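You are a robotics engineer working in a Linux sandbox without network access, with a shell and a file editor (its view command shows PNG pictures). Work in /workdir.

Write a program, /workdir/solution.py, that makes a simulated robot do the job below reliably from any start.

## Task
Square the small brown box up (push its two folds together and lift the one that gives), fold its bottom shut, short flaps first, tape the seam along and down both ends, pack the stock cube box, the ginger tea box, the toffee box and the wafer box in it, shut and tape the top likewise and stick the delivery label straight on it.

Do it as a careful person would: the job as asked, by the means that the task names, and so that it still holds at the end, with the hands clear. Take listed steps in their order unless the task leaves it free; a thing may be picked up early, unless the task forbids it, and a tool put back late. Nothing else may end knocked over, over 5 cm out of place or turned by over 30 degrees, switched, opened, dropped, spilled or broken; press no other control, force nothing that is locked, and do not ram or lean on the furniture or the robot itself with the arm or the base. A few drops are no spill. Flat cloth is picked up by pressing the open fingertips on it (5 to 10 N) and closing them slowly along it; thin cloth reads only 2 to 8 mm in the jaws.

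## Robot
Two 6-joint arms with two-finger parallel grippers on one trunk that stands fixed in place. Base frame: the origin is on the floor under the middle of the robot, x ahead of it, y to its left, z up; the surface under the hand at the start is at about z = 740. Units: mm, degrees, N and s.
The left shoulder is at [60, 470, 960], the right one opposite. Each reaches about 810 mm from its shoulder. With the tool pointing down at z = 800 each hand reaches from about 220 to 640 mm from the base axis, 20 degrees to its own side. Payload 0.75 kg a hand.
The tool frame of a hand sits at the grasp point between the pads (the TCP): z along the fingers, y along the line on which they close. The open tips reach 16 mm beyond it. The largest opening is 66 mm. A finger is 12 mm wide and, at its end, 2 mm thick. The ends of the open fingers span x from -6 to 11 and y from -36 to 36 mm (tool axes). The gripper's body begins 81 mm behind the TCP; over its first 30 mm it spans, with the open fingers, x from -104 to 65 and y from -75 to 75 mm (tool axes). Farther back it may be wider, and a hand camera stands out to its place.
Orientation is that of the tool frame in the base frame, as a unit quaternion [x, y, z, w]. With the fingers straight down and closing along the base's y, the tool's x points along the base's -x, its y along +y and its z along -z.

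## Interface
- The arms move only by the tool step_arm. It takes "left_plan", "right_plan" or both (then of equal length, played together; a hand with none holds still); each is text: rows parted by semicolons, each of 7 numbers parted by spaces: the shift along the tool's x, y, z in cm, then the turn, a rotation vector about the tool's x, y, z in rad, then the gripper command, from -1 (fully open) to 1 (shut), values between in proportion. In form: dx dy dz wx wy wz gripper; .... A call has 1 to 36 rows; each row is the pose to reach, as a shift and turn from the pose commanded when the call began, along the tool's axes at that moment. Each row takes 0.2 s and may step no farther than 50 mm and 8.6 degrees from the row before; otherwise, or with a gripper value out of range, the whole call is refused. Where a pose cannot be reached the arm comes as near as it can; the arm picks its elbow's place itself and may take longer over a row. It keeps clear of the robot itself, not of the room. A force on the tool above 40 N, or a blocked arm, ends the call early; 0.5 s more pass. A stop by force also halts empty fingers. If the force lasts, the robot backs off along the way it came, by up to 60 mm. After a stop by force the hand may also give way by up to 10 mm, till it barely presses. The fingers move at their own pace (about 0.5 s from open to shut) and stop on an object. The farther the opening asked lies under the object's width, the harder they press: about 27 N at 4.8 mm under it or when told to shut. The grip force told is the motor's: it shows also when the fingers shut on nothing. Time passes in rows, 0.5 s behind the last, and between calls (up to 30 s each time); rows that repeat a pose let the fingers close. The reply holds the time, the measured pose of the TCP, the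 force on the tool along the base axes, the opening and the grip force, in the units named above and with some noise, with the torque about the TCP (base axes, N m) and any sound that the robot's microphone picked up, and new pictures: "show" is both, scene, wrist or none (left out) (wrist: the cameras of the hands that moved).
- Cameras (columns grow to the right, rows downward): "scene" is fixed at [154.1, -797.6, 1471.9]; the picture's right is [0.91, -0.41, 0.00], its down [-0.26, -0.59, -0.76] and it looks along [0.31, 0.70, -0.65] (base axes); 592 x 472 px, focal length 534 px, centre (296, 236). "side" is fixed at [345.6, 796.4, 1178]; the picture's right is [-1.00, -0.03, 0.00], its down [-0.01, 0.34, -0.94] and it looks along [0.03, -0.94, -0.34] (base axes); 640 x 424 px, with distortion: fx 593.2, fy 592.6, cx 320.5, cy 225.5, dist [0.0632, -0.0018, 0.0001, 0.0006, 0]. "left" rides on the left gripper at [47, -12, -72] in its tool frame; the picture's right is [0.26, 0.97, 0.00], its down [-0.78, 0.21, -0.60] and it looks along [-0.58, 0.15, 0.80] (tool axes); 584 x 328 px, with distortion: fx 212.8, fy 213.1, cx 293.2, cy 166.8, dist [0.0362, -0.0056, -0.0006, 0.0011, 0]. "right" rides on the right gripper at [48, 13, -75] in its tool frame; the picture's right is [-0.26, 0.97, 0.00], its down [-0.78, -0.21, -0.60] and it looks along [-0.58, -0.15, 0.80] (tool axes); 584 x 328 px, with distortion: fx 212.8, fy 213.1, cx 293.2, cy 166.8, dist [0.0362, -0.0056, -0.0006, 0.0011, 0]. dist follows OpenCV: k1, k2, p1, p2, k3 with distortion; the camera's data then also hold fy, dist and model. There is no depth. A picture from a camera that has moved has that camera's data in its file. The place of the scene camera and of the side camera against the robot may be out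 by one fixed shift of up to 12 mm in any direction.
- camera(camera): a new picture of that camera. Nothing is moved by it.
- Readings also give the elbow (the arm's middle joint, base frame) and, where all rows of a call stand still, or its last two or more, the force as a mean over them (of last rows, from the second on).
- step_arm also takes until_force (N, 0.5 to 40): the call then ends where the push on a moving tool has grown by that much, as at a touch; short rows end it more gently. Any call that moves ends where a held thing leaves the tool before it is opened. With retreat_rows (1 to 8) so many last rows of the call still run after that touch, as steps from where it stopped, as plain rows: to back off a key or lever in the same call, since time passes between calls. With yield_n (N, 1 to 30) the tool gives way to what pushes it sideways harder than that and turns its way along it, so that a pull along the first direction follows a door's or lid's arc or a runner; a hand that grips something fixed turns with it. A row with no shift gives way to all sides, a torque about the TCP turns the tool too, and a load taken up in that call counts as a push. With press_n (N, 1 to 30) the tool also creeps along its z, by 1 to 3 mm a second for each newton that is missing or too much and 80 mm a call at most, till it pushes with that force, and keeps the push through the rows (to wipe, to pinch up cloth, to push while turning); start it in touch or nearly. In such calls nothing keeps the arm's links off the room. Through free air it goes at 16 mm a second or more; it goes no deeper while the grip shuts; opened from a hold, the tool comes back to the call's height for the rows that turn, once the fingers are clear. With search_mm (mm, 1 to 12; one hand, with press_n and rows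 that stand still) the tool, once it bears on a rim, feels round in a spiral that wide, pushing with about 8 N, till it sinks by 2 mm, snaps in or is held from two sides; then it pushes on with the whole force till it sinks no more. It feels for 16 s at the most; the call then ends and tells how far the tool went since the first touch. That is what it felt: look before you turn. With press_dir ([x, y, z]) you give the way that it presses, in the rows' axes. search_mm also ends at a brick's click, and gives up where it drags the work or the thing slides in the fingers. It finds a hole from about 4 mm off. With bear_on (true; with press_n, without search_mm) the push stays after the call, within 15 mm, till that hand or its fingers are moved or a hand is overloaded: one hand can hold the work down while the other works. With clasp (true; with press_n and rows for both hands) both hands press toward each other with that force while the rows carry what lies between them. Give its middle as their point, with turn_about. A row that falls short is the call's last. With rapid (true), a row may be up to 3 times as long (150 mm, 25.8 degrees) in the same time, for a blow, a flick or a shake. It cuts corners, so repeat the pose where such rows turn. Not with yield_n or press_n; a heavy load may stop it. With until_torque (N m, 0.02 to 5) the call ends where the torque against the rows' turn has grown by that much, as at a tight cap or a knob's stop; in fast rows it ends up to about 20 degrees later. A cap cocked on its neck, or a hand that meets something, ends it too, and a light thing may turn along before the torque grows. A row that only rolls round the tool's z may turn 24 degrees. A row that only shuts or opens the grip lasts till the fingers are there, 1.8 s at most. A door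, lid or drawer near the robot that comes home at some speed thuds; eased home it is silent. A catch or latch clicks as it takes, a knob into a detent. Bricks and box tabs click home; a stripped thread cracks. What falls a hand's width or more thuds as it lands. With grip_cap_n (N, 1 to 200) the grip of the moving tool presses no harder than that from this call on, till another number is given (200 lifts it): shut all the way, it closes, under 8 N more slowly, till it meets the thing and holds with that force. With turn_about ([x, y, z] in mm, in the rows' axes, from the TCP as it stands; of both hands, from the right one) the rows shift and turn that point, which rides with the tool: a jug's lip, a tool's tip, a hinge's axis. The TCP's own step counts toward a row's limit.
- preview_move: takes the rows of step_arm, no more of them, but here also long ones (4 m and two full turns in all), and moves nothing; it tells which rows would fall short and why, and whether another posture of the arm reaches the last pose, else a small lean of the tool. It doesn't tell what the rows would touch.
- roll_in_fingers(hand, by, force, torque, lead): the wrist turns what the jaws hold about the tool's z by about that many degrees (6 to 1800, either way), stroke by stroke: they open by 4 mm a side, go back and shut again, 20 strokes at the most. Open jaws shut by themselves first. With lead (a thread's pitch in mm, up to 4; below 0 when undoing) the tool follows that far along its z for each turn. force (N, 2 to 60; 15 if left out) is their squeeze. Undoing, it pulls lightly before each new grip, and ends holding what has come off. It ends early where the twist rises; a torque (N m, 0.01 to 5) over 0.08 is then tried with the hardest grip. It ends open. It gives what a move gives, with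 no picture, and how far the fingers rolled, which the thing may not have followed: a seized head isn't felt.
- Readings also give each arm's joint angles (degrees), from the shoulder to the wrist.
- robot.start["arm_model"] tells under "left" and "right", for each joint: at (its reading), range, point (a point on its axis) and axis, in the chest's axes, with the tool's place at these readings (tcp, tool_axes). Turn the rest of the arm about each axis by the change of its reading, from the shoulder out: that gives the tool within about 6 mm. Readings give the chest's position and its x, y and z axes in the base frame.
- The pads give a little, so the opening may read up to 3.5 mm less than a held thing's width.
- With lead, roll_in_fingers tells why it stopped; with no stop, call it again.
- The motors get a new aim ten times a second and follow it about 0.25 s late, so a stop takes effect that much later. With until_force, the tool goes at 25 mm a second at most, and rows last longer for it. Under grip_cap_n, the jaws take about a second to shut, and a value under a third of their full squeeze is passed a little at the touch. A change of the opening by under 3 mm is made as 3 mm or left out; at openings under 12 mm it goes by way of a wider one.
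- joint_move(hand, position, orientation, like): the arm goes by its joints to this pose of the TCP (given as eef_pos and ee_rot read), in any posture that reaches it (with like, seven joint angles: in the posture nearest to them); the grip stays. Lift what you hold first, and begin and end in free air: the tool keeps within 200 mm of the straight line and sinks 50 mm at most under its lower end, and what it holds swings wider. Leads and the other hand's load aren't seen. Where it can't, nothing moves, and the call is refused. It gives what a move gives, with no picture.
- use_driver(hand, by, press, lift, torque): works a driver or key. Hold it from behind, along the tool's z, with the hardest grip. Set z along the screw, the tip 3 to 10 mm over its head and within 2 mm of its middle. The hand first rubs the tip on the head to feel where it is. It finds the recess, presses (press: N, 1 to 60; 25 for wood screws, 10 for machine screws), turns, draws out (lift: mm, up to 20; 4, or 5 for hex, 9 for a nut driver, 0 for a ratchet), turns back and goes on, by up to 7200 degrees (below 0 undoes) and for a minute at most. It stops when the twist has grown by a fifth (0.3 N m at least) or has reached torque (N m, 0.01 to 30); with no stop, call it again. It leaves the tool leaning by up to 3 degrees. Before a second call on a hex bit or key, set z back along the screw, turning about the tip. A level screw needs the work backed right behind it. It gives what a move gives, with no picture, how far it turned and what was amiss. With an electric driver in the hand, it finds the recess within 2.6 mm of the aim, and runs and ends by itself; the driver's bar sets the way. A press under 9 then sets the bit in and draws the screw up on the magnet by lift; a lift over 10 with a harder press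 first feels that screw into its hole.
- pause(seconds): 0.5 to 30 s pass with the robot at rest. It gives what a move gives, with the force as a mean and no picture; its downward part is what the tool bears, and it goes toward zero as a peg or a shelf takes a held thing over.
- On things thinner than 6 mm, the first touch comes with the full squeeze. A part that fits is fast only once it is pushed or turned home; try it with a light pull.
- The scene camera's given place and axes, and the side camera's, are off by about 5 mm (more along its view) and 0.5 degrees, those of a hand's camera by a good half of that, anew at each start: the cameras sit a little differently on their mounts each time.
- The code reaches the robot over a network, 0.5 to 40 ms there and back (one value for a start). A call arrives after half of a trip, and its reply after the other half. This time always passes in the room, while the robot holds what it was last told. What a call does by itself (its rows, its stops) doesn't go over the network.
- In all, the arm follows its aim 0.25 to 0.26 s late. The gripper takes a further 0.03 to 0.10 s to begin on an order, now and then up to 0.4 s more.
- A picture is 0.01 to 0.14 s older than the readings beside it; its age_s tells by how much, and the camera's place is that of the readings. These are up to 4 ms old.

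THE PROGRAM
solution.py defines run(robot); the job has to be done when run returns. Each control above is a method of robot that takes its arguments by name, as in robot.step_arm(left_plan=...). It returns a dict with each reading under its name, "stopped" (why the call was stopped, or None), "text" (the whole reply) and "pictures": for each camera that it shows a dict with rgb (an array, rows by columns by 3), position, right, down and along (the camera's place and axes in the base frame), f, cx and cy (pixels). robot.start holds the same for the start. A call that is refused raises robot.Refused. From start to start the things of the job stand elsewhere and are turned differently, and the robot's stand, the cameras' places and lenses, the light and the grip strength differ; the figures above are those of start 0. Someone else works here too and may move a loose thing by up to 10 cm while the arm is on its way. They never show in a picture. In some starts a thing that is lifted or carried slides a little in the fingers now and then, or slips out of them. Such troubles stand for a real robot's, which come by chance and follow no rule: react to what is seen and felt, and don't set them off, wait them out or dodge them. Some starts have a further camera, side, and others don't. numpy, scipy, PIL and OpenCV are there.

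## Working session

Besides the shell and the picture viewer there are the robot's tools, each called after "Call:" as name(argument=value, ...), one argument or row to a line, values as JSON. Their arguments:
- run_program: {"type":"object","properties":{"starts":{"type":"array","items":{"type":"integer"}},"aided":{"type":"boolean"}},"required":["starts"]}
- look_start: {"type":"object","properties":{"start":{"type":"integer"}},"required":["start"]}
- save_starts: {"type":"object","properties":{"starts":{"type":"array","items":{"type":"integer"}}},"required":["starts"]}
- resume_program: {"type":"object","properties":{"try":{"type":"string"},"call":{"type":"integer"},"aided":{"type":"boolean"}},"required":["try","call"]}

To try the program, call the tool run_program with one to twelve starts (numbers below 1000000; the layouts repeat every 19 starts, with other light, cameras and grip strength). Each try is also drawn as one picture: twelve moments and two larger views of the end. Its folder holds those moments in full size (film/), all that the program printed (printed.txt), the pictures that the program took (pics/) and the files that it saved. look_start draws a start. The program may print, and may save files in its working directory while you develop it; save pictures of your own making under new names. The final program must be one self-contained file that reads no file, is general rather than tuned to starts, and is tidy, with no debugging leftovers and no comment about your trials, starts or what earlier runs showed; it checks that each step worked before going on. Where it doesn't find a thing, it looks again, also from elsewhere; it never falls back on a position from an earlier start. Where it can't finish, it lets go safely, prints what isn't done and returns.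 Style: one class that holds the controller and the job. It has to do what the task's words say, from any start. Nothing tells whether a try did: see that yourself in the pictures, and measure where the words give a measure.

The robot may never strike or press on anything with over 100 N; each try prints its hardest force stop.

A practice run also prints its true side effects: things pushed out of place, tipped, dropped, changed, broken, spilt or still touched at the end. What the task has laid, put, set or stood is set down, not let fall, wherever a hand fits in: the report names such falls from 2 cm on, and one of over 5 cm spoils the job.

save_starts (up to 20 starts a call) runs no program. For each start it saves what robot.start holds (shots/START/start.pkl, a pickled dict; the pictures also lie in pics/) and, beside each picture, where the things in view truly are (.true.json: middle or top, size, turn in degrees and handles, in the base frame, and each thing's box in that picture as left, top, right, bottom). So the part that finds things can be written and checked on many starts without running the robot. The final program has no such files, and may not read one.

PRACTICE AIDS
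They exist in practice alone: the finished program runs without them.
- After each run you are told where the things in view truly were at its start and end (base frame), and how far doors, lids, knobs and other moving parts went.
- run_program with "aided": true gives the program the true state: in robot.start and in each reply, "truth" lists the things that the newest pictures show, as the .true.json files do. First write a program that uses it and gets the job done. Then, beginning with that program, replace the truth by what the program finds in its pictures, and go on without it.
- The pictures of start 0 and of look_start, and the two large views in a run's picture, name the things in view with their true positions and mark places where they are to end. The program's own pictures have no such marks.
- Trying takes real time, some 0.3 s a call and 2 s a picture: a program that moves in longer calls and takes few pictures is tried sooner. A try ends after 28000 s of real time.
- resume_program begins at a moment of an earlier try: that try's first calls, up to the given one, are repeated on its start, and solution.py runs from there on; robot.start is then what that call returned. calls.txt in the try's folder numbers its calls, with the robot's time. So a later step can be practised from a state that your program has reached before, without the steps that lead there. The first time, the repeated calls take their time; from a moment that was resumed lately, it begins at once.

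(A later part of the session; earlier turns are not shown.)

```bash
cd /workdir && sed -n 1,400p src/g_job.py
```

```text
    # -------------------------------------------------------------- making the box

    def box(self):
        return box_pose(self.stance, self.known[self.stance])

    def squaring(self, x, ignore=()):
        """Both hands' ways for squaring a flat carton that lies at x, and their merit."""
        ignore = (*ignore, 'box', 'table')
        stops = [(heel / 3 + abs(slant - 30) / 2, heel, slant, side) for heel in (0, 10) for slant in (30, 24, 36, 16) for side in (1, -1)]
        stop, left = self.choose('left', partial(squaring_stop, x), stops, ignore, 0)
        lifts = [(abs(y) / 10, (5.5, 4, 7)[self.setbacks % 3], y, side) for y in (0, -35, 35) for side in (1, -1)]
        lift, right = self.choose('right', partial(squaring_lift, x), lifts, ignore, OPEN)
        return {'left': stop, 'right': lift}, min(left, right)

    def standing(self, x, ignore=()):
        options = [(abs(along) / 5 + abs(abs(slant) - 20) / 8, along, slant, side)
                   for along in (0, -25, 25) for slant in (-30, -15, 0, 15, 22, 30, 37) for side in (1, -1)]
        return self.choose('right', partial(standing_up, x, box_pose('inverted', self.bench - CREEP)), options, (*ignore, 'box'), 50)

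    def turning(self, x, filling, ignore=()):
        def script(hand, turn, rolls):
            return turning_over(hand, box_pose('inverted', x), box_pose('upright', filling), turn, rolls[hand])
        options = [(abs(left - 100) / 8 + right / 3, turn, dict(left=left, right=right))
                   for turn in (1, -1) for left in (100, 75, 125, 150) for right in (0, 12)]
        return self.choose_both(script, options, (0, OPEN), ignore)

    def sliding(self, stance, x, place, ignore=()):
        def script(hand, along, pitches):
            return clasping(hand, stance, x, place, along, pitches[hand])
        options = [(abs(along) / 10 + (left + right - 18) / 4, along, dict(left=left, right=right))
                   for along in (0, -30, -60) for left in (9, 28) for right in (9, 28, 42)]
        return self.choose_both(script, options, (OPEN, OPEN), ignore)

    def closing(self, B, ignore=()):
        options = [((turn - 38) / 1.5, side, turn) for side in (1, -1) for turn in (38, 46, 54)]
        return self.choose('left', partial(holding_long, B), options, ('box', *ignore), OPEN)

    def folding_right(self, stance, x, flap, skew=0, ignore=()):
        script = partial(folding, box_pose(stance, x), hinge(flap, 0, skew), flap in (NEAR, FAR))
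        slants = (0, -8, -16, -24, -32) if flap == RIGHT else (0, 8, -8)
        return self.choose('right', script, [(abs(a) / 2, side, a) for side in (1, -1) for a in slants], ('box', *ignore), 0)

    def folding_left(self, stance, x, skew=0, ignore=()):
        options = [(0, -10, 0), (5, -12, 7), (10, -20, 14), (15, -30, 20), (20, -45, 26)]
        return self.choose('left', partial(folding_level, box_pose(stance, x), hinge(LEFT, 0, skew)), options, ('box', *ignore), OPEN)

    def course(self, stance, x, grip, ignore=()):
        """The tool's way when it tapes a box that stands at x, and its merit."""
        way = [taping(box_pose(stance, x), *step) @ grip for steps in taping_steps(stance, grip).values() for step in steps]
        return way, self.rate('right', way, ('box', 'tape gun', *ignore), 22, *gun_load(grip))[0]

    def sealing(self, stance, x, ignore=()):
        """The merits of the ways that tape a box at x, and that hold and fold its long flaps."""
        yield self.course(stance, x, gun_grip(11), ignore)[1]
        yield self.closing(box_pose(stance, x), ignore)[1] - 3
        yield self.folding_right(stance, x, RIGHT, 0, ignore)[1]
        yield self.folding_left(stance, x, 0, ignore)[1]

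    def choose_places(self):
        """Chooses where the box is shut and where it is filled."""
        def for_filling(x):
            yield min(2 * gap(footprint(x), fixed), (x[0] - self.table[0]) / 2 - 25)
            yield self.turning(x, x, GOODS)[1] + 14

        def for_shutting(x):
            yield 2 * min(gap(footprint(x), fixed), gap(footprint(x - CREEP), fixed))
            yield (x[0] - self.table[0]) / 2 - 27
            yield from (merit + 11 for stance in ('upright', 'inverted') for merit in self.sealing(stance, x, GOODS))
            yield self.sliding('upright', self.filling, x, GOODS)[1] + 12
            yield self.sliding('inverted', x, self.filling, GOODS)[1] + 12
        fixed = self.obstacles(('box', 'stand', 'shoulders', *GOODS))
        shifts = [(np.linalg.norm(shift) / 8, FILLING + shift) for shift in itertools.product((0, -15, 15, 30), range(0, 91, 15), (0, 6, -6))]
        (self.filling,), _ = self.best(shifts, lambda x: least(for_filling(x)))
        shifts = [(np.linalg.norm(np.multiply(shift, [1, .7, 2])) / 10, BENCH + shift)
                  for shift in itertools.product((0, 10, -10, 20, 30), (0, -20, -40, -60, 20), (0, -3, -6, 3))]
        (self.bench,), _ = self.best(shifts, lambda x: least(for_shutting(x)))

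    def choose_drag(self):
        """Where to press on the flat carton and how to draw it so that it can be squared and stood up."""
        def merits(along, pull):
            x = dragged(flat, along, pull)
            yield 3 * (apply(lying(x), [[-140, -127, 0], [180, -127, 0]])[:, 0].min() - STAND - 8 * pull.any())
            if pull.any():
                yield 3 * (gap(flat_solids(x)[0], fixed) - min(room, 20)) + 30
                yield 3 * (x[0] - min(flat[0], self.table[0] + 105)) + 30
            yield self.standing(squared(x), GOODS)[1] + 6
            yield self.squaring(x, GOODS)[1] + (2 if pull.any() else 8)
        fixed, flat = self.obstacles(('box', 'stand', 'shoulders', *GOODS)), self.known['flat']
        room = gap(flat_solids(flat)[0], fixed)
        drags = [(4 + far / 20, along, rot(UP, toward) @ EX * far)
                 for along in (-130, 0, 130) for far in (40, 70, 100) for toward in range(0, 360, 45)]
        return self.best([(0, 0, 0 * EX)] + drags, lambda *o: least(merits(*o)))[0]

    def make_room(self, place):
        """Moves the goods that are hard to grip, or that box or left hand would hit if the carton is squared at this place."""
        def free(name, x, margin):
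            solid, = goods_solids(name, x)
            return gap(solid, areas) > margin and all((block_distance(c, solid) - r).min() > margin for c, r in lanes)

        def cleared(name):
            return any(self.shift_goods(name, [x for x in self.free_spots(name) if free(name, x, margin)]) for margin in (22, 12))
        areas = [footprint(self.bench - CREEP, 10), footprint(self.filling, 45)]
        areas += flat_solids(place) if np.abs(place - self.known['flat']).max() > 1 else []
        ways = [ways['left'] for ways, _ in (self.squaring(place), self.sliding('upright', self.filling, self.bench, GOODS),
                                             *[self.turning(x, self.filling, GOODS) for x in (self.bench, self.filling)])]
        paths = [self.rate('left', way, ('box', 'table', *GOODS), 0)[1] for way in ways]
        lanes = [self.balls('left', path, 0) for path in paths if path is not None]
        for name in sorted(GOODS, key=lambda name: -self.known[name][1]):
            self.draw_goods(name, partial(free, name, margin=18))
            if not (free(name, self.known[name], 9) or cleared(name)):
                if not (self.shift_goods(name, self.free_spots(name)) and cleared(name)):
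                    raise RuntimeError('there is no free spot for the %s' % name)

    def lay_out(self):
        """Clears the work place, and draws the flat carton to where both hands get at it."""
        self.choose_places()
        for _ in range(4):
            flat = self.see('right', 'flat')
            along, pull = self.choose_drag()
            self.make_room(dragged(flat, along, pull))
            if not pull.any():
                return
            self.drag('box', apply(lying(flat), [along, 0, 14]), pull, (0, 60, -60), 11)

    def square(self):
        self.lay_out()
        ways, _ = self.squaring(self.see('right', 'flat'))
        (stop, lift), inward = ways.values(), -lying(self.known['flat'])[:3, 0]
        self.together(ways, (0, OPEN), ('box', 'table'))
        if not self.unmoved('right', 'flat'):
            raise RuntimeError('the box has been moved')
        self.both(ways, 1, 1, 8)
        for harder in range(0, 21, 3):
            self.move({'right': shifted(lift[2], harder * inward)}, mm=3)
            if np.dot(self.reading['right_contact_force'], inward + UP / 3) < -13:
                break
        self.move({'right': [shifted(T, harder * share * inward) for T, share in zip(lift[3:7], (1, 1, .7, .3))]}, mm=4)
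        self.move({'right': lift[7:9]}, mm=8)
        self.move({'left': stop[2:5], 'right': lift[8:11]}, mm=6)
        self.move({'right': lift[11]}, mm=5)
        if self.pressing('right', -UP) < 2:
            raise RuntimeError('the fold has not risen')
        self.move({'left': stop[5:]}, mm=15)
        self.move({'right': lift[12:]}, mm=8)
        self.note('tube', squared(self.known['flat']))
        tube, views = self.see('right', 'tube'), [self.picture('right')]
        flat = self.search(views, flat_model, [self.known['flat']], [20, 20, 10])
        if abs(tube[3]) > 30 or self.cover(views, flat_model(flat)) > self.cover(views, THINGS['tube']['model'](tube)):
            self.note('flat', flat)
            raise RuntimeError('the box has sprung back')

    def stand_up(self):
        """Stands the tube on its top flaps, so that its bottom is up."""
        way, _ = self.standing(self.known['tube'])
        self.opening['right'] = OPEN
        self.park('left')
        self.reach('right', way, ('box',))
        self.move({'right': way[1]}, mm=12)
        if not 1 < self.jaws('right', 0) < 12:
            self.jaws('right', OPEN)
            raise RuntimeError('the fingers missed the flap')
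        self.move({'right': way[2:6]}, mm=12, deg=4)
        self.jaws('right', 50)
        self.move({'right': way[6]})
        self.note('inverted', np.r_[self.bench - CREEP, .7 * self.known['tube'][3], np.zeros(4)])
        self.see('right', 'inverted')

    def turn_over(self):
        """Turns the box over between both hands. Squeezing any harder, the left arm could not lift it."""
        if self.turning(self.see('right', 'inverted'), self.filling)[1] < 3:
            self.slide(self.filling)
        ways, _ = self.turning(self.known['inverted'], self.filling)
        self.together(ways, (0, OPEN))
        self.both(ways, 1, 1, 12)
        self.settle(*SIDE)
        for slack in (3, 1.5, 0):
            self.move({hand: back(way[2], slack) for hand, way in ways.items()}, mm=4)
            if np.linalg.norm(self.reading['left_contact_force']) > 20:
                break
        ways = {hand: [*way[:3], back(way[3], slack), *way[4:]] for hand, way in ways.items()}
        for first, last, mm in ((3, 16, 12), (17, 17, 5), (18, 19, 8)):
            self.both(ways, first, last, mm)
        self.note('inverted', np.r_[self.filling, self.known['inverted'][3:]])
        if self.taped(0, looks=1):
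            raise RuntimeError('the box has not turned over')
        self.note('upright', np.r_[self.filling, np.zeros(5)])

    def clasp(self, place):
        ways, merit = self.sliding(self.stance, self.known[self.stance], place)
        if merit > WORST:
            self.together(ways, (OPEN, OPEN))
            self.both(ways, 1, 1, 12)
            self.settle(*SIDE)
            self.both(ways, 2, 2, 4)
            self.both(ways, 3, 6, 7)
            self.note(self.stance, np.r_[place, self.known[self.stance][3:]])
        return merit > WORST

    def push(self, aside, turn):
        x = self.known[self.stance]
        place = np.r_[apply(lying(x), aside * EY)[:2], x[2] + turn, x[3:]]
        way, merit = self.choose('right', partial(clasping, 'right', self.stance, x, place, 0), [(0, 9), (5, 28), (8, 42)], ('box',), OPEN)
        if merit > WORST:
            self.opening['right'] = OPEN
            self.reach('right', way, ('box',))
            self.move({'right': way[1:]}, mm=7)
            self.note(self.stance, place)
        return merit > WORST

    def tow(self, far):
        x, options = self.known[self.stance], [(abs(slant) / 4, slant, side) for slant in (0, 15, -15) for side in (1, -1)]
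        way, merit = self.choose('right', partial(towing, self.box(), hinge(RIGHT, x[4 + RIGHT], x[3]), far), options, ('box',), 50)
        if merit > WORST:
            self.opening['right'] = 50
            self.reach('right', way, ('box',))
            self.move({'right': way[1]}, mm=12)
            self.jaws('right', 0)
            self.move({'right': way[2]}, mm=6)
            self.jaws('right', 50)
            self.move({'right': way[3]})
            self.note(self.stance, np.r_[apply(lying(x), far * EX)[:2], x[2:]])
        return merit > WORST

    def slide(self, place, within=18):
        """Brings the standing box to a place between both hands, which have to turn farther than it does.

        They hardly take it along its seam: that way it is towed, as long as a long flap stands.
        If it stands too far right for the left hand, the right one pushes it over.
        """
        slack = 0
        for _ in range(5):
            x = self.known[self.stance]
            ahead, aside = (place - x[:3])[:2] @ lying(x)[:2, :2] * [x[4 + RIGHT] < 20, 1]
            across = max(abs(aside), 2.5 * abs(x[2] - place[2]))
            if max(abs(ahead), across) < within:
                return
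            aim = place + [0, 0, slack * np.clip((place[2] - x[2]) / 3, -1, 1)]
            if abs(ahead) > across and self.tow(ahead):
                self.see('right', self.stance)
            elif self.clasp(aim):
                slack = min(abs(aim[2] - self.see('right', self.stance)[2]), 14)
            elif aside > within and self.push(aside, np.clip(place[2] - x[2], -aside / 5, aside / 5)):
                self.see('right', self.stance)
            else:
                return

    def bend_long_flaps(self, script, rest):
        """Bends both long flaps so that they rest at some angle. Only the left one shows in the box's outline."""
        ways, _ = self.choose_both(lambda hand, along: script(hand, self.box(), along), [(0, 0), (8, -25), (16, -50)], (OPEN, OPEN))
        self.together(ways, (OPEN, OPEN))
        self.both(ways, 1, 99, 7)
        before = self.known['upright'][4 + LEFT]
        self.note_flaps({LEFT: rest, RIGHT: rest})
        self.see('right', 'upright', otherwise={LEFT: before})

    # -------------------------------------------------------------- packing

    def next_goods(self):
        """The first of the goods still to be packed that lies, or can be laid, where the right hand can take it."""
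        for name in GOODS:
            if name not in self.packed.values():
                if self.handy(name, self.known[name]) > GOOD or \
                        self.shift_goods(name, [x for x in self.free_spots(name) if self.handy(name, x) > GOOD]):
                    return name
        raise RuntimeError('the right hand cannot get at the goods')

    def pack(self, count):
        """Packs one more of the goods, unless there are so many in the box."""
        def way_in(column, row, tilt, turn):
            end = packing(self.box(), half, column, row, tilt) @ pose(R=rot(UP, turn)) @ grip
            return [shifted(end, self.box()[:3, :3] @ [-x * column, -y * row, z]) for x, y, z in ((10, 25, 200), (2, 2, 35), (0, 0, 2))]
        if len(self.packed) >= count:
            return
        self.see('right', 'upright')
        for farther in (5, 11):
            angle = self.known['upright'][4 + LEFT]
            if angle > -6:
                self.bend_long_flaps(partial(spreading, start=np.clip(angle, 0, 5) + farther), -25)
        name = self.next_goods()
        grip = self.lift_goods('right', name, PACKING_GRIPS)
        half = goods_solids(name, self.known[name])[0][1]
        options = [(abs(tilt - 15) / 2 - row + 40 * (column * (GOODS[name][1][2] - 35) < 0), column, row, tilt, turn)
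                   for column, row in itertools.product((1, -1), repeat=2) if (column, row) not in self.packed
                   for tilt in (12, 15, 18, 21) for turn in (0, 180)]
        opening = min(2 * half[1] + 9, OPEN)
        (column, row, *rest), _ = self.best(options, lambda *o: self.rate('right', way_in(*o), ('table',), opening)[0])
        self.put('right', way_in(column, row, *rest), opening, 'upright')
        self.note(name, [*self.at('right')[:2, 3], *self.known[name][2:]])
        if not len(self.in_box(name)):
            self.dropped[name] = 'right'
            raise RuntimeError('the %s is not in the box' % name)
        self.packed[column, row] = name
        del self.solids[name]

    def in_box(self, name):
        """The points in the box at which the right hand's camera sees one of the goods. In the shade, blue is as dull as the table."""
        grid = np.mgrid[-95:96:10, -55:56:10, -12:-11].reshape(3, -1).T
        found = grid[self.shows(self.picture('right'), apply(self.box(), grid), GOODS[name][0].replace('blue', 'blue table'))]
        return found if len(found) > 6 else found[:0]

    def find_fallen(self):
        for name in set(self.dropped) & set(GOODS):
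            inside = []
            if self.stance == 'upright':
                self.go_to_any('right', self.viewpoints('right', self.box()[:3, 3], (250, 330), (0, 12), ('box', name), below=0))
                inside = self.in_box(name)
            if len(inside):
                free = [place for place in itertools.product((1, -1), repeat=2) if place not in self.packed]
                self.packed[max(free, key=inside.mean(0)[:2].dot)] = name
                del self.solids[name]
            else:
                self.see(self.dropped[name], name)
            del self.dropped[name]
        if self.dropped:
            self.find_gun()

    # -------------------------------------------------------------- shutting and taping

    def fold(self, flap):
        x = self.known[self.stance]
        way, _ = self.folding_right(self.stance, x, flap, 0 if flap == RIGHT else x[3])
        self.opening['right'] = 0
        self.reach('right', way, ('box',))
        self.move({'right': way[1]}, mm=15)
        self.move({'right': way[2:]}, mm=7)
        return way

    def note_flaps(self, angles):
        self.note(self.stance, with_flaps(self.known[self.stance], angles))

    def fold_short_flaps(self):
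        """Folds each short flap past level. If it pushes the box away instead, it is folded again after the other."""
        lowest = self.known[self.stance][[4 + LEFT, 4 + RIGHT]].min()
        if lowest < -12:
            self.bend_long_flaps(partial(raising, start=lowest), 5)
        for flap in (NEAR, FAR, NEAR, FAR):
            if self.known[self.stance][4 + flap] < 52:
                self.slide(self.bench - CREEP * (self.known[self.stance][3] > 7), 24)
                before, way = self.box(), self.fold(flap)
                self.move({'right': [way[-3], shifted(way[-3], 100 * UP)]})
                self.note_flaps({flap: 68})
                self.see('right', self.stance, otherwise={flap: 10})
                if apart(before, self.box())[0] > 26:
                    self.note_flaps({flap: 20})
        if self.known[self.stance][[4 + NEAR, 4 + FAR]].min() < 45:
            raise RuntimeError('the short flaps do not stay folded')

    def line_up(self, within):
        """Slides the box to where it is shut, the more exactly the worse the arms get at it where it stands."""
        merit = least(self.sealing(self.stance, self.known[self.stance]))
        self.slide(self.bench, within if merit > 3 else 15 if merit > -10 else 9)

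    def fold_in(self):
        """Folds the short upper flaps, and the left one over them so that it keeps them down."""
        self.fold_short_flaps()
        self.line_up(22)
        x = self.known[self.stance]
        fold, hold = self.folding_left(self.stance, x, x[3])[0], holding_short(self.box())
        self.together({'left': fold, 'right': hold}, (OPEN, OPEN))
        self.move({'right': hold[1]})
        self.move({'right': hold[2:]}, mm=6, deg=3)
        self.move({'right': shifted(hold[3], -np.clip(2 + 1.5 * self.pressing('right', -UP), 2, 11) * UP)}, mm=3)
        self.move({'left': fold[1]}, mm=15)
        self.move({'left': fold[2:6]}, mm=7)
        self.move({'right': [shifted(hold[3], 30 * UP), back(shifted(hold[3], 30 * UP), 100)]})
        self.move({'left': fold[6]}, mm=7)
        jammed = self.pressing('left', -UP) > 24
        self.move({'left': fold[11 if jammed else 7:]}, mm=7 if jammed else 10)
        self.move({'left': shifted(fold[-1], [-30, 190, 30])})
        if jammed:
            self.note_flaps({NEAR: 50, FAR: 50} if self.setbacks % 2 else {})
            raise RuntimeError('the long flap has jammed on a short one')
        self.note_flaps({NEAR: 85, FAR: 85, LEFT: 43})
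        self.see('right', self.stance)

    def shut(self):
        """Folds the upper flaps, and leaves the left hand holding them down."""
        if self.known[self.stance][[4 + NEAR, 4 + FAR]].mean() < 76 or self.known[self.stance][4 + LEFT] < 20:
            self.fold_in()
        self.line_up(40)
        self.fold(RIGHT)
        self.note_flaps({RIGHT: 90})
        self.busy = {'right'}
        hold, _ = self.closing(self.box())
        self.opening['left'] = OPEN
        self.reach('left', hold, ('box',))
        self.move({'left': hold[1:]}, mm=7)
        self.move({'right': shifted(self.aim('right'), self.box()[:3, :3] @ [0, -60, 100])})
        self.busy = {'left'}
        self.note_flaps(dict.fromkeys(range(4), 90))
        level = 33 < self.pressing('left', -UP) < 48
        if not level or all(self.see('right', self.stance, otherwise={RIGHT: angle})[4 + RIGHT] < 70 for angle in (45, 90)):
            raise RuntimeError('the long flaps are not down')

    def see_gun(self, again=False):
        """Finds how the gun sits between the jaws: roughly by its colours, then by its edges. It seldom slides again."""
        def gun(s):
            return shifted(about([2, 0, 4], UP, s[4]) @ about([2, 0, 4], EY, s[0]), s[1:4]) @ inv(gun_grip(11))
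```

```bash
cd /workdir && sed -n 400,720p src/g_job.py; cat src/z_run.py
```

```text
        def misfit(s, width):
            pixels = project(view, self.mount['right'], apply(gun(s), GUN_EDGES))
            misses = map_coordinates(to_edge, pixels.T[::-1], order=1, cval=1.3 * width)
            slid = again * min((((s - self.seat) / [.8, 1, 2, 1, 9]) ** 2).sum(), 30)
            return slid + ((s / [20, 3, 2, 3, 1.5]) ** 2).sum() - np.exp(-(misses / width) ** 2).sum()
        view = self.picture('right')
        slopes = [cv2.Sobel(1000 * view['logs'], -1, *axis).astype(np.int16) for axis in ((1, 0), (0, 1))]
        to_edge = cv2.distanceTransform(255 - cv2.Canny(*slopes, 110, 260, L2gradient=True), cv2.DIST_L2, 0)
        rough = self.search([view], lambda s: gun_model(self.at('right') @ gun(s)),
                            [np.r_[a, 2, 0, 0, 1] for a in range(-42, 31, 6)], [3, 3, 2, 0, 0])
        fits = [rough + [a, x + a / 2, y, z + a, 0] for a in range(-8, 9, 2) for x, y, z in itertools.product((-2, 0, 2), repeat=3)]
        for width, count in ((5, 14), (3, 8), (1.7, 4)):
            fits = sorted(fits, key=partial(misfit, width=width))[:count] + [self.seat]
            fits = [minimize(misfit, s, width, options=dict(eps=.03, maxiter=25)).x for s in fits]
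        found = min(fits, key=partial(misfit, width=1.7))
        self.seat = found if misfit(found, 1.7) < -.3 * len(GUN_EDGES) else rough
        self.grip = inv(gun(self.seat * [1, 1, 1, 1, 0]))

    def find_gun(self):
        """Finds the gun, and brings it to its place if it has fallen or lies where it cannot be taken for taping."""
        def merit(x):
            return self.rate('right', descent(gun_pose(x) @ gun_grip(15)), ('tape gun', 'table'), 44)[0]
        x = self.see('right', 'tape gun')
        if self.gun_home is None or 'tape gun' not in self.dropped and np.abs(x - self.gun_home).max() > 35:
            shifts = [(11 + ahead / 20 + turn / 3, x + [ahead, 0, turn, 0]) for ahead in (0, 30) for turn in (0, 9, 16)]
            (self.gun_home,), _ = self.best([(0, x)] + shifts, merit)
        for _ in range(6):
            x = self.known['tape gun']
            away = wrap(self.gun_home - x, np.array([9999, 9999, 360, 9]))
            if np.abs(away / [2, 2, 1, .1]).max() < (8 if merit(x) > 0 else 3):
                break
            self.dropped['tape gun'] = 'right'
            if not self.fetch_gun(x, away):
                self.rake_gun(x)
        self.dropped.pop('tape gun', None)

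    def fetch_gun(self, x, away):
        """Draws the gun to its place, or lifts it there if it has to be turned round or over, and tells whether it could."""
        def way(script, *option):
            return script(self.known['tape gun'], *option)
        drawing = [(along / 10 + abs(slant) / 6 - turn / 60, x + away, along, slant, turn) for turn in (180, 0)
                   for along, slant in ((0, 0), (0, 24), (40, -15), (90, -25), (90, 0), (100, 32))]
        hanging = [(abs(along - 70) / 5 + abs(slant) / 5 + abs(around) / 90, AT_HAND, along, slant, turn, around)
                   for along in (70, 90, 45) for slant in (0, 20, -20) for turn in (0, 180) for around in (0, 360, -360)]
        free = x[3] < .5 and abs(away[2]) < 50 and self.gun_room(x, away) > -5
        for suits, script, options, force in ((free, gun_drawing, drawing, 100), (x[3] < 1.5, gun_hanging, hanging, 15)):
            if suits and self.choose('right', partial(way, script), options, ('tape gun', 'table'), 44)[1] > -12:
                self.draw('right', 'tape gun', partial(way, script), options, 22, 44, force)
                return True
        return False

    def gun_room(self, x, step):
        return min(gap(solid, self.solids['box']) for share in (.3, .6, 1) for solid in gun_solids(x + share * step)[2:])

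    def rake_gun(self, x):
        """Drags the gun by its roll to where it can be gripped. If it stands on edge, this tips it over."""
        top = apply(gun_pose(x), ROLL) + 25 * UP
        if x[3] > 1.5:
            across = gun_pose(x)[:3, 2]
            self.drag('tape gun', top + 45 * across, -90 * across, range(-180, 180, 30), 0)
        else:
            def merit(pull):
                return max(self.rate('right', dragging(top + 22 * unit(pull), pull, turn), ('tape gun', 'table'), 0)[0]
                           for turn in range(-180, 180, 30)) + min(self.gun_room(x, np.r_[pull, 0]), 0)
            pulls = [rot(UP, toward) @ EX * 110 for toward in range(0, 360, 30)]
            (pull,), _ = self.best([(math.dist(x[:2] + pull[:2], AT_HAND[:2]) / 8, pull) for pull in pulls], merit)
            self.drag('tape gun', top + 22 * unit(pull), pull, range(-180, 180, 30), 11)
        self.see('right', 'tape gun')

    def take_gun(self):
        """Brings the gun to the far end of the box, and tells whether it sits well enough in the hand to tape with."""
        course = partial(self.course, self.stance, self.known[self.stance])
        self.find_gun()
        costs = {slant: 38 - slant - course(gun_grip(slant))[1] for slant in (15, 11, 7)}
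        options = [(cost + abs(aside - 76) / 10 - turn / 8 + nearer / 15, slant, aside, turn, nearer)
                   for slant, cost in costs.items() for aside in (76, 60) for turn in (0, -20, -40) for nearer in (0, 50, 100)]
        self.take('right', 'tape gun', lambda *o: gun_picking(self.known['tape gun'], *o), options, 22, 44, 100)
        G = gun_pose(self.known['tape gun'])
        self.grip = inv(G) @ self.aim('right') @ pose((inv(self.aim('right')) @ self.at('right'))[:3, 3] * [1, 0, 1])
        self.held['right'], self.load['right'] = gun_load(self.grip)
        self.move({'right': self.holding['right'][1][3:]}, mm=8, deg=3)
        self.reach('right', course(self.grip)[0], ('box',))
        self.see_gun()
        return any(path[0, 4] * self.wanted['right'][4] > 0 and self.ease(path) > 3 for path in self.ways('right', course(self.grip)[0]))

    def roll(self, steps, mm=6, pried=0):
        """Takes the gun through some steps, and gives what was heard: tape rips as it is laid, and snaps as it is cut."""
        grip, self.heard = about(self.grip[:3, 3], UP, pried) @ self.grip, ''
        self.move({'right': [taping(self.box(), *step) @ grip for step in steps]}, mm=mm, deg=3)
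        return self.heard

    def pried(self, width):
        """The degrees by which the gun has given way, from how far it pries the jaws open beyond this width."""
        return np.clip(4.7 * (self.reading['right_width'] - width), 0, 18)

    def roll_on(self, steps, width):
        """Feels for an end of the box with the roller and rolls along it, again and harder if the tape does not take."""
        before, (x, *first), (_, *last) = steps
        end = np.sign(x)
        for harder in (0, 3, 6):
            taken = 'rip' in self.roll([before, (x - end * harder, *first)], 4, -end * self.pried(width))
            pried = -end * self.pried(width)
            gun = self.at('right') @ inv(self.grip) @ about(self.grip[:3, 3], UP, -pried)
            wall, _, z = apply(inv(self.box()) @ gun, ROLLER)
            aim = wall - end * (11 + harder)
            if 'rip' in self.roll([(aim, z + 5, *first[1:]), (aim, *last)], 4, pried) and taken or harder == 6:
                return
            self.roll([(before[0] + 5 * end, *last), (before[0] + 5 * end, *first)], 8, pried)

    def cut(self, steps, width):
        return any('snap' in self.roll([(x + deeper, *rest) for x, *rest in steps], 6, self.pried(width)) for deeper in (0, 4, 8))

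    def tape(self):
        """Runs the gun up the far end, along the seam and down the near end, and cuts the tape there."""
        for _ in range(2):
            if self.take_gun():
                break
            self.put_back('right')
        else:
            raise RuntimeError('the tape gun keeps slipping')
        steps, width = taping_steps(self.stance, self.grip), self.reading['right_width']
        self.roll(steps['come'], mm=10)
        self.roll_on(steps['up'], width)
        self.roll(steps['over'])
        self.see_gun(again=True)
        steps = taping_steps(self.stance, self.grip)
        self.roll(steps['start'])
        aside, _ = self.choose('left', partial(holding_aside, self.aim('left'), self.box()),
                               [(turn / 2, turn) for turn in range(0, 33, 8)], ('box',))
        self.move({'left': aside[1:]}, mm=10)
        self.roll(steps['along'])
        self.roll(steps['round'])
        self.see_gun(again=True)
        self.roll_on(steps['down'], width)
        cut = self.cut(steps['cut'], width)
        self.roll(steps['off'], mm=10)
        self.move({'left': [aside[2], back(aside[2], 100)]})
        self.busy.clear()
        self.put_back('right')
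        if not cut:
            raise RuntimeError('the tape was not cut')

    def taped(self, end, looks=3):
        """Whether there is tape down the far (1) or the near end (-1), or along the seam (0). In one look, glare may hide it."""
        B = self.box()
        points = np.linspace([113.5 * end, 0, 43], [113.5 * end, 0, 21], 6) if end else np.linspace([-95, 0, TOP], [95, 0, TOP], 20)
        places = self.viewpoints('right', apply(B, points.mean(0)), (180, 280), (30, 55) if end else (10, 45), ('box',),
                                 heading(-end * B[:3, 0]) + np.array([-35, 35]) if end else (0, 360), 22, 1000)
        if not len(places):
            raise RuntimeError('the tape is not to be seen')
        self.opening['right'], seen, found, tried = OPEN, False, False, []
        for _ in range(looks):
            self.go_to_any('right', [q for q in places if all(np.abs(q - p)[:3].max() > .2 for p in tried)] or places)
            tried.append(self.wanted['right'])
            view = self.picture('right')
            pixels = np.array([project(view, self.camera(view), apply(B, points + y * EY)) for y in (-7, 7, -52, 52)]).T[::-1]
            hue = map_coordinates(cv2.blur(view['layers'][0] - view['layers'][1], (3, 3)), pixels, order=1)
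            light = np.log(map_coordinates(view['layers'][2], pixels, order=1) + .02)
            visible = map_coordinates(view['colours'] != COLOURS.index('hidden'), pixels, order=0).all(1)
            browner, brighter = (shade[:, :2].min(1) - shade[:, 2:].max(1) for shade in (hue, light))
            seen, found = seen | visible, found | visible & ((browner > .12) | (brighter > .1))
            if found.sum() > .8 * max(seen.sum(), len(points) / 2):
                return True
        return False

    def seal(self):
        """Shuts and tapes the upper end of the box, unless that is found done."""
        folded = self.known[self.stance][4 + RIGHT] > 30
        self.see('right', self.stance, otherwise={LEFT: 50, RIGHT: 50} if folded else None)
        if folded:
            if all(map(self.taped, (1, 0, -1))):
                return
            self.note_flaps({LEFT: 50, RIGHT: 50})
        self.shut()
        self.tape()
        if not all(map(self.taped, (1, 0, -1))):
            raise RuntimeError('the tape has gaps')

    # -------------------------------------------------------------- the label

    def labelling(self):
        """The left hand's ways to peel the label off and to lay it on the box, its pinch on the label, and their merit."""
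        def ways(turn, side, aside):
            feeder, pinch = lying(self.known['feeder'], FEEDER_HEIGHT), label_grip(turn, side, 90)
            return peeling(feeder, label_grip(turn, side, 72)), laying(self.box() @ pose([0, aside, TOP]), pinch), pinch

        def merit(*option):
            return least(self.rate('left', way, (touched,), 26)[0] for way, touched in zip(ways(*option), ('feeder', 'box')))
        option, found = self.best([(abs(turn + 15) / 5 + aside / 10, turn, side, aside)
                                   for turn in (0, -15, -25, -35, -45) for side in (1, -1) for aside in (0, 12, 25)], merit)
        return *ways(*option), found

    def peel(self):
        """Takes the label from its feeder; the box makes way if it has to."""
        self.see('right' if 'left' in self.dazzled else 'left', 'feeder')
        if self.labelling()[3] < GOOD:
            self.see('right', 'upright')
            self.slide(self.filling)
        way, _, pinch, _ = self.labelling()
        self.opening['left'] = 26
        self.reach('left', way, ('feeder',))
        self.settle('left')
        self.move({'left': way[1]}, mm=6)
        self.jaws('left', 0)
        self.move({'left': way[2:]}, mm=6)
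        self.pinch = pinch

    def label_error(self):
        """The label's pose as seen from the place where it should lie."""
        self.note('label', [*self.laid[:2, 3], heading(self.laid[:, 0]), 12])
        return inv(self.laid) @ lying(self.see('right', 'label'), self.laid[2, 3])

    def lay_label(self):
        """Lays the label on the box without letting go of it. As it may stick, it is not lifted again."""
        self.busy = {'left'}
        self.see('right', 'upright')
        places = [(aside / 10, self.box() @ pose([0, aside, TOP])) for aside in (0, 12, 25)]
        (place,), _ = self.best(places, lambda place: self.rate('left', laying(place, self.pinch), ('box',))[0])
        lay, self.held['left'] = laying(place, self.pinch), np.array([[0, 0, 65, 50.]])
        self.reach('left', lay, ('box',))
        self.held['left'] = np.zeros((0, 4))
        if not self.unmoved('right', 'upright'):
            raise RuntimeError('the box has been moved')
        self.move({'left': lay[1:3]}, mm=6, deg=3)
        self.laid = place

    def fix_label(self):
        """Slides the label straight, presses its far end on and lets go of it."""
        for askew in (2, 3)[self.setbacks // 2:]:
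            error = self.label_error()
            if np.less(apart(error, pose()), (18, askew)).all():
                break
            self.pinch = inv(between(pose(), error, min(1, 10 / apart(error, pose())[1]))) @ self.pinch
            self.move({'left': laying(self.laid, self.pinch)[2]}, mm=4, deg=1.5)
        lay = laying(self.laid, self.pinch)
        self.dab([38])
        self.opening['left'], self.pinch = 14, None
        self.move({'left': [lay[3], lay[3]]})
        self.move({'left': lay[4]}, mm=4)
        self.move({'left': lay[5]})
        self.busy.clear()
        self.move({'right': shifted(self.aim('right'), 35 * UP)})

    def label(self):
        if self.laid is None:
            if self.pinch is None:
                self.peel()
            self.lay_label()
        if self.pinch is not None:
            self.fix_label()
        self.dab([14, -14, -42])
        self.move({'right': shifted(self.aim('right'), 60 * UP)})
        print('The label lies %.0f mm and %.0f degrees off its place.' % apart(self.label_error(), pose()))

    def dab(self, spots):
        """Presses the label on at some spots along it, and stays on the last."""
        way, _ = self.choose('right', partial(dabbing, self.laid, spots), [(0, 1), (0, -1)], ('box',), 36)
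        self.opening['right'] = 36
        self.reach('right', way, ('box',))
        self.move({'right': way[1:]}, mm=6)

    # -------------------------------------------------------------- the whole job

    def let_go(self):
        """Draws the hands back from whatever they touch, and sets down what they hold. One that holds the laid label stays."""
        self.busy = set() if self.pinch is None or self.laid is None else {'left'}
        hands = [hand for hand in SIDE if hand not in self.busy]
        for hand in hands:
            width = self.reading[hand + '_width']
            if self.lost(hand):
                name = self.unload(hand)
                self.dropped[name] = hand
                self.note(name, np.r_[self.at(hand)[:2, 3], self.known[name][2:]])
                self.jaws(hand, OPEN, grip_cap_n=200)
            elif hand not in self.holding and width > self.opening[hand] + 1.5:
                self.jaws(hand, min(width + 25, OPEN), grip_cap_n=200)
            ways = [shifted(back(self.at(hand), far), up * UP) for far, up in ((50, 40), (0, 60), (50, 0))]
            ways = [T for T in ways if self.follow(hand, self.wanted[hand], [T], [6]) is not None]
            if ways and self.clearance(hand, self.wanted[hand])[0] < 20:
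                self.move({hand: ways[0]}, mm=10)
        for hand in list(self.holding):
            self.put_back(hand)
        for hand in hands:
            self.park(hand)

    def steps(self):
        return [('find the things', self.survey), ('square the box', self.square), ('stand it up', self.stand_up),
                ('shut and tape its bottom', self.seal), ('turn it over', self.turn_over),
                *[('pack %d of the goods' % count, partial(self.pack, count)) for count in (1, 2, 3, 4)],
                ('shut and tape the top', self.seal), ('stick the label on', self.label), ('clear the hands', self.let_go)]

    def attempt(self, what, step):
        try:
            step()
            return True
        except Exception as trouble:
            print('Could not %s: %s.' % (what, trouble))
            return False

    def work(self):
        steps = self.steps()
        for k, (what, step) in enumerate(steps):
            for self.setbacks in range(5):
                if self.attempt(what, step):
                    break
                for remedy in (('let go', self.let_go), ('find what has fallen', self.find_fallen)):
                    self.attempt(*remedy) or self.attempt(*remedy)
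            else:
                self.opening['left'], self.pinch = OPEN, None
                self.attempt('let go', self.let_go)
                print('Not done: %s.' % ', '.join(what for what, _ in steps[k:]))
                return
        print('The box is packed, taped and labelled.')


def run(robot):
    Packer(robot).work()
```

```bash
cd /workdir && awk 'length>120 {print FILENAME":"FNR":"$0}' src/*.py | grep -v g_job; cat tools/ed.py
```

```text
src/a_geom.py:191:    return sum(weight / 1000 * (np.arange(6) < joints) * np.sum(directions * np.cross(UP, at[..., None, :] - points), -1)
src/b_see.py:30:    colours[(colours < 2) & (np.abs(hues - SWATCHES[1, 1:]).sum(-1) < .18) & (light > min(1.3 * table, 220))] = COLOURS.index('white')
src/b_see.py:42:        own = cv2.morphologyEx(own.astype(np.uint8), cv2.MORPH_CLOSE, np.ones((11 if look.startswith('white') else 5,) * 2))
src/b_things.py:57:    handle = [(x, -18 + s * y, t * z) for x in (-152.5, -23) for y, z in ((11, 11), (7, 16)) for s in (1, -1) for t in (1, -1)]
src/b_things.py:58:    roll, core = (np.maximum(arc, [-99, edge, -99]) for arc in (gun_arc(54.3, -24) + gun_arc(54.3, 24), gun_arc(37.5, face)))
src/b_things.py:104:    """How to see a thing: at what height to aim, from how far, how slanted; its further numbers' spread, its ways to rest."""
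src/b_things.py:105:    return dict(solids=solids, look=look, height=height, distance=distance, slant=slant, spread=[40, 40, 20, *extras], rests=rests,
src/b_ways.py:30:    """Held lightly by the end of its handle, the gun swings down in the jaws. So it is turned, and laid down nose first."""
src/b_ways.py:65:    steps = [(-14, 55, slant), (-11, -2, slant), (-5, 8, slant), (26, 14, 36), (45, 27, 43), (14, 32, 43), (-75, 125, 43)]
src/b_ways.py:72:    The carton only buckles open if it is pushed right at the crease: one tip lies on it and so sets the height of the other.
src/b_ways.py:81:    return [F @ tip([u, y, z], axes(lean(-EX, slant if k < 7 else 6), y=side * EX), 33 * side) for k, (u, z) in enumerate(steps)]
src/b_ways.py:92:    lifting, hanging = (flap @ pose(R=rot(EY, a)) @ tip([0, 0, 0], axes(lean(-EY, slant), y=side * EX)) for a in (-18, 0))
src/b_ways.py:107:        point = rot(EY, angle) @ [0, 0 if short else -55, radius] - rot(EY, max(angle, tilt + 23)) @ [4.5, 0, 22] - sink * UP
src/b_ways.py:156:                over=[(112, 86, 140), (105, 80, 108)], start=[(104, 77, 100), (104, 51, 94), (56, 51, 94)], along=[(-92, 51, 94)],
src/b_ways.py:157:                round=[(-108, 58, 94, askew / 2), *[(-128, 66, a, askew) for a in (84, 70, 56)], (-127, 65, 28), (-129, 62, *first)],
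src/b_ways.py:158:                down=[(-129, 53, *first), (-108, 53, *first), (-108, 20, *last)], cut=[(-113, 14, 44), (-112, 5, 56, askew / 3)],
src/b_ways.py:165:    steps = [(B, 35, 25), (B, 10, 0), (B, -2, 0), (pose(E[:3, 3], between(B, E, .3)[:3, :3]), -2, 0), (E, -2, 0), (E, 14, 0),
src/b_ways.py:179:    """One hand's part in turning the box over from B to E: the right holds with spread fingers, the shut left is a pivot."""
src/b_ways.py:193:    return [B @ tip(apply(hinge(2 - SIDE[hand], a), [0, 0, 77]) + along * EX + 14 * lean(inward, 68) + 6 * lean(inward, 158) + z * UP,
src/b_ways.py:195:            for a, z in ((start, 40), (start, 4), (start - 5, -6), (-20, -6), (-40, -4), (-58, -3), (-35, 5), (-20, 50))]
src/b_ways.py:199:    """An open hand pushes a long flap that leans outward by start nearly upright: farther, it would bar the short ones."""
src/b_ways.py:212:    """The pinch on the label's free end, in the label's frame. Once pinched, that end lies along the fingers: slant 90."""
src/b_ways.py:217:    return [L @ shifted(grip, d) for d in ([-45, 0, 2], [0, 0, 0], [-15, 0, 12], [-50, 0, 30], [-110, 0, 70], [-110, 0, 120])]
src/c_ctrl.py:159:            ease, room = min(self.ease(path), 10 * spare), self.clearance(hand, path, (*ignore, 'arm'), opening, held).min()
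src/c_ctrl.py:204:            path = np.vstack([np.linspace(c, d, int(length(c, d) / 12) + 2) for c, d in itertools.pairwise(crossing(a, b))])
src/c_ctrl.py:219:            new = np.clip(new, np.maximum(JOINT_LOW, [-1, -.9, .5, -9, -9, -9]), np.minimum(JOINT_HIGH, [1.8, 9, 2.7, 9, 9, 9]))
src/c_ctrl.py:256:            harmless = jolt and stops < 3 and all(not self.lost(hand) and apart(self.at(hand), self.tool(hand, path[first]))[0] < 30
src/c_ctrl.py:274:            *path, self.wanted[hand] = np.array([*path, self.wanted[hand]]) * [1, 1, 1, 1, -1, 1] + np.pi * np.sign(rolled)
src/c_ctrl.py:278:        """Rows build on the last command, which a stop leaves in doubt: this sets it outright, where the robot allows it."""
src/c_ctrl.py:282:            self.call('joint_move', hand=hand, position=T[:3, 3].tolist(), like=np.insert(np.degrees(aim), 2, 0).tolist(),
src/c_ctrl.py:299:            row = [*step[:3, 3] / 10, *rotvec(step[:3, :3]), 1 if hand in self.holding else 1 - 2 * self.opening[hand] / OPEN]
src/c_ctrl.py:332:            count = math.ceil(max(far / 36, turn / 6.8, np.abs(a - b).max() / .2, .5) / (.65 if hand in self.holding else 1))
src/c_ctrl.py:348:        self.go_to_any(hand, [q for roll in range(0, 360, 45) for q in self.postures(hand, rest @ pose(R=rot(UP, roll)))])
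src/c_ctrl.py:367:        """Lowers a hand until it bears down with this force, and gives how far. Near its shoulder the arm is stiffer."""
src/d_look.py:12:            postures = [q for q in self.postures(hand, camera @ inv(self.mount[hand])) if self.ease(q[None]) > 10 and abs(q[4]) > .35]
src/d_look.py:40:        return dict(view, logs=np.log(cv2.GaussianBlur(rgb, (0, 0), 1) + 12), layers=[*cv2.split(chroma(rgb, .4)), rgb[..., 1] / 500])
src/d_look.py:115:            _, _, stats, middles = cv2.connectedComponentsWithStats(cv2.erode((evidence(view, look) > 0).astype(np.uint8), None))
src/e_find.py:42:                places = self.viewpoints(hand, np.r_[x[:2], kind['height']], np.add(kind['distance'], [140 * fallen, wider]),
src/e_find.py:76:                self.mount[hand] = shifted(MOUNT[hand], errors[9:12]) @ pose(R=cv2.Rodrigues(np.radians(errors[12:]))[0])
src/e_find.py:98:        places, chosen, views = self.viewpoints(hand, target, (200, 430), (0, 55), ('unseen',), count=1200), [self.wanted[hand]], []
src/e_find.py:100:            chosen.append(places[np.linalg.norm((places[:, None] - chosen) * [2, 2, 2, 1, 1.5, .7], axis=2).min(1).argmax()])
src/e_find.py:115:        self.solids['unseen'] = [block(pose(), [STAND, -800, 700], [900, 600, 830]), block(pose(), [640, -800, 700], [900, 600, 1050])]
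src/e_find.py:136:        """Finds the things round the carton: of the patches that have a thing's colour, one that also has its outline."""
src/e_find.py:142:            guesses, model = self.spot(views[:4], name, *area), feeder_model if name == 'feeder' else THINGS[name]['model']
src/f_carry.py:127:            self.draw(hand, name, script, [(cost, place, *grip) for cost, *grip in SHIFTING_GRIPS], 2 * solid[1][1], OPEN, 6)
src/f_carry.py:135:        """Sets one of the goods on one of some spots, best where the right hand can take it, and tells whether it could."""
src/f_carry.py:158:        option, merit = self.best(options, lambda *o: least(self.rate(hand, script(hand, *o), ('box', *ignore), opening)[0]
def edit(path, pairs):
    s = open(path).read()
    for a, b in pairs:
        assert s.count(a) == 1, (path, a[:60], s.count(a))
        s = s.replace(a, b)
    open(path, 'w').write(s)
def between(path, first, last, new):
    s = open(path).read(); i = s.index(first); j = s.index(last, i) if last else len(s)
    open(path, 'w').write(s[:i] + new + s[j:])
```

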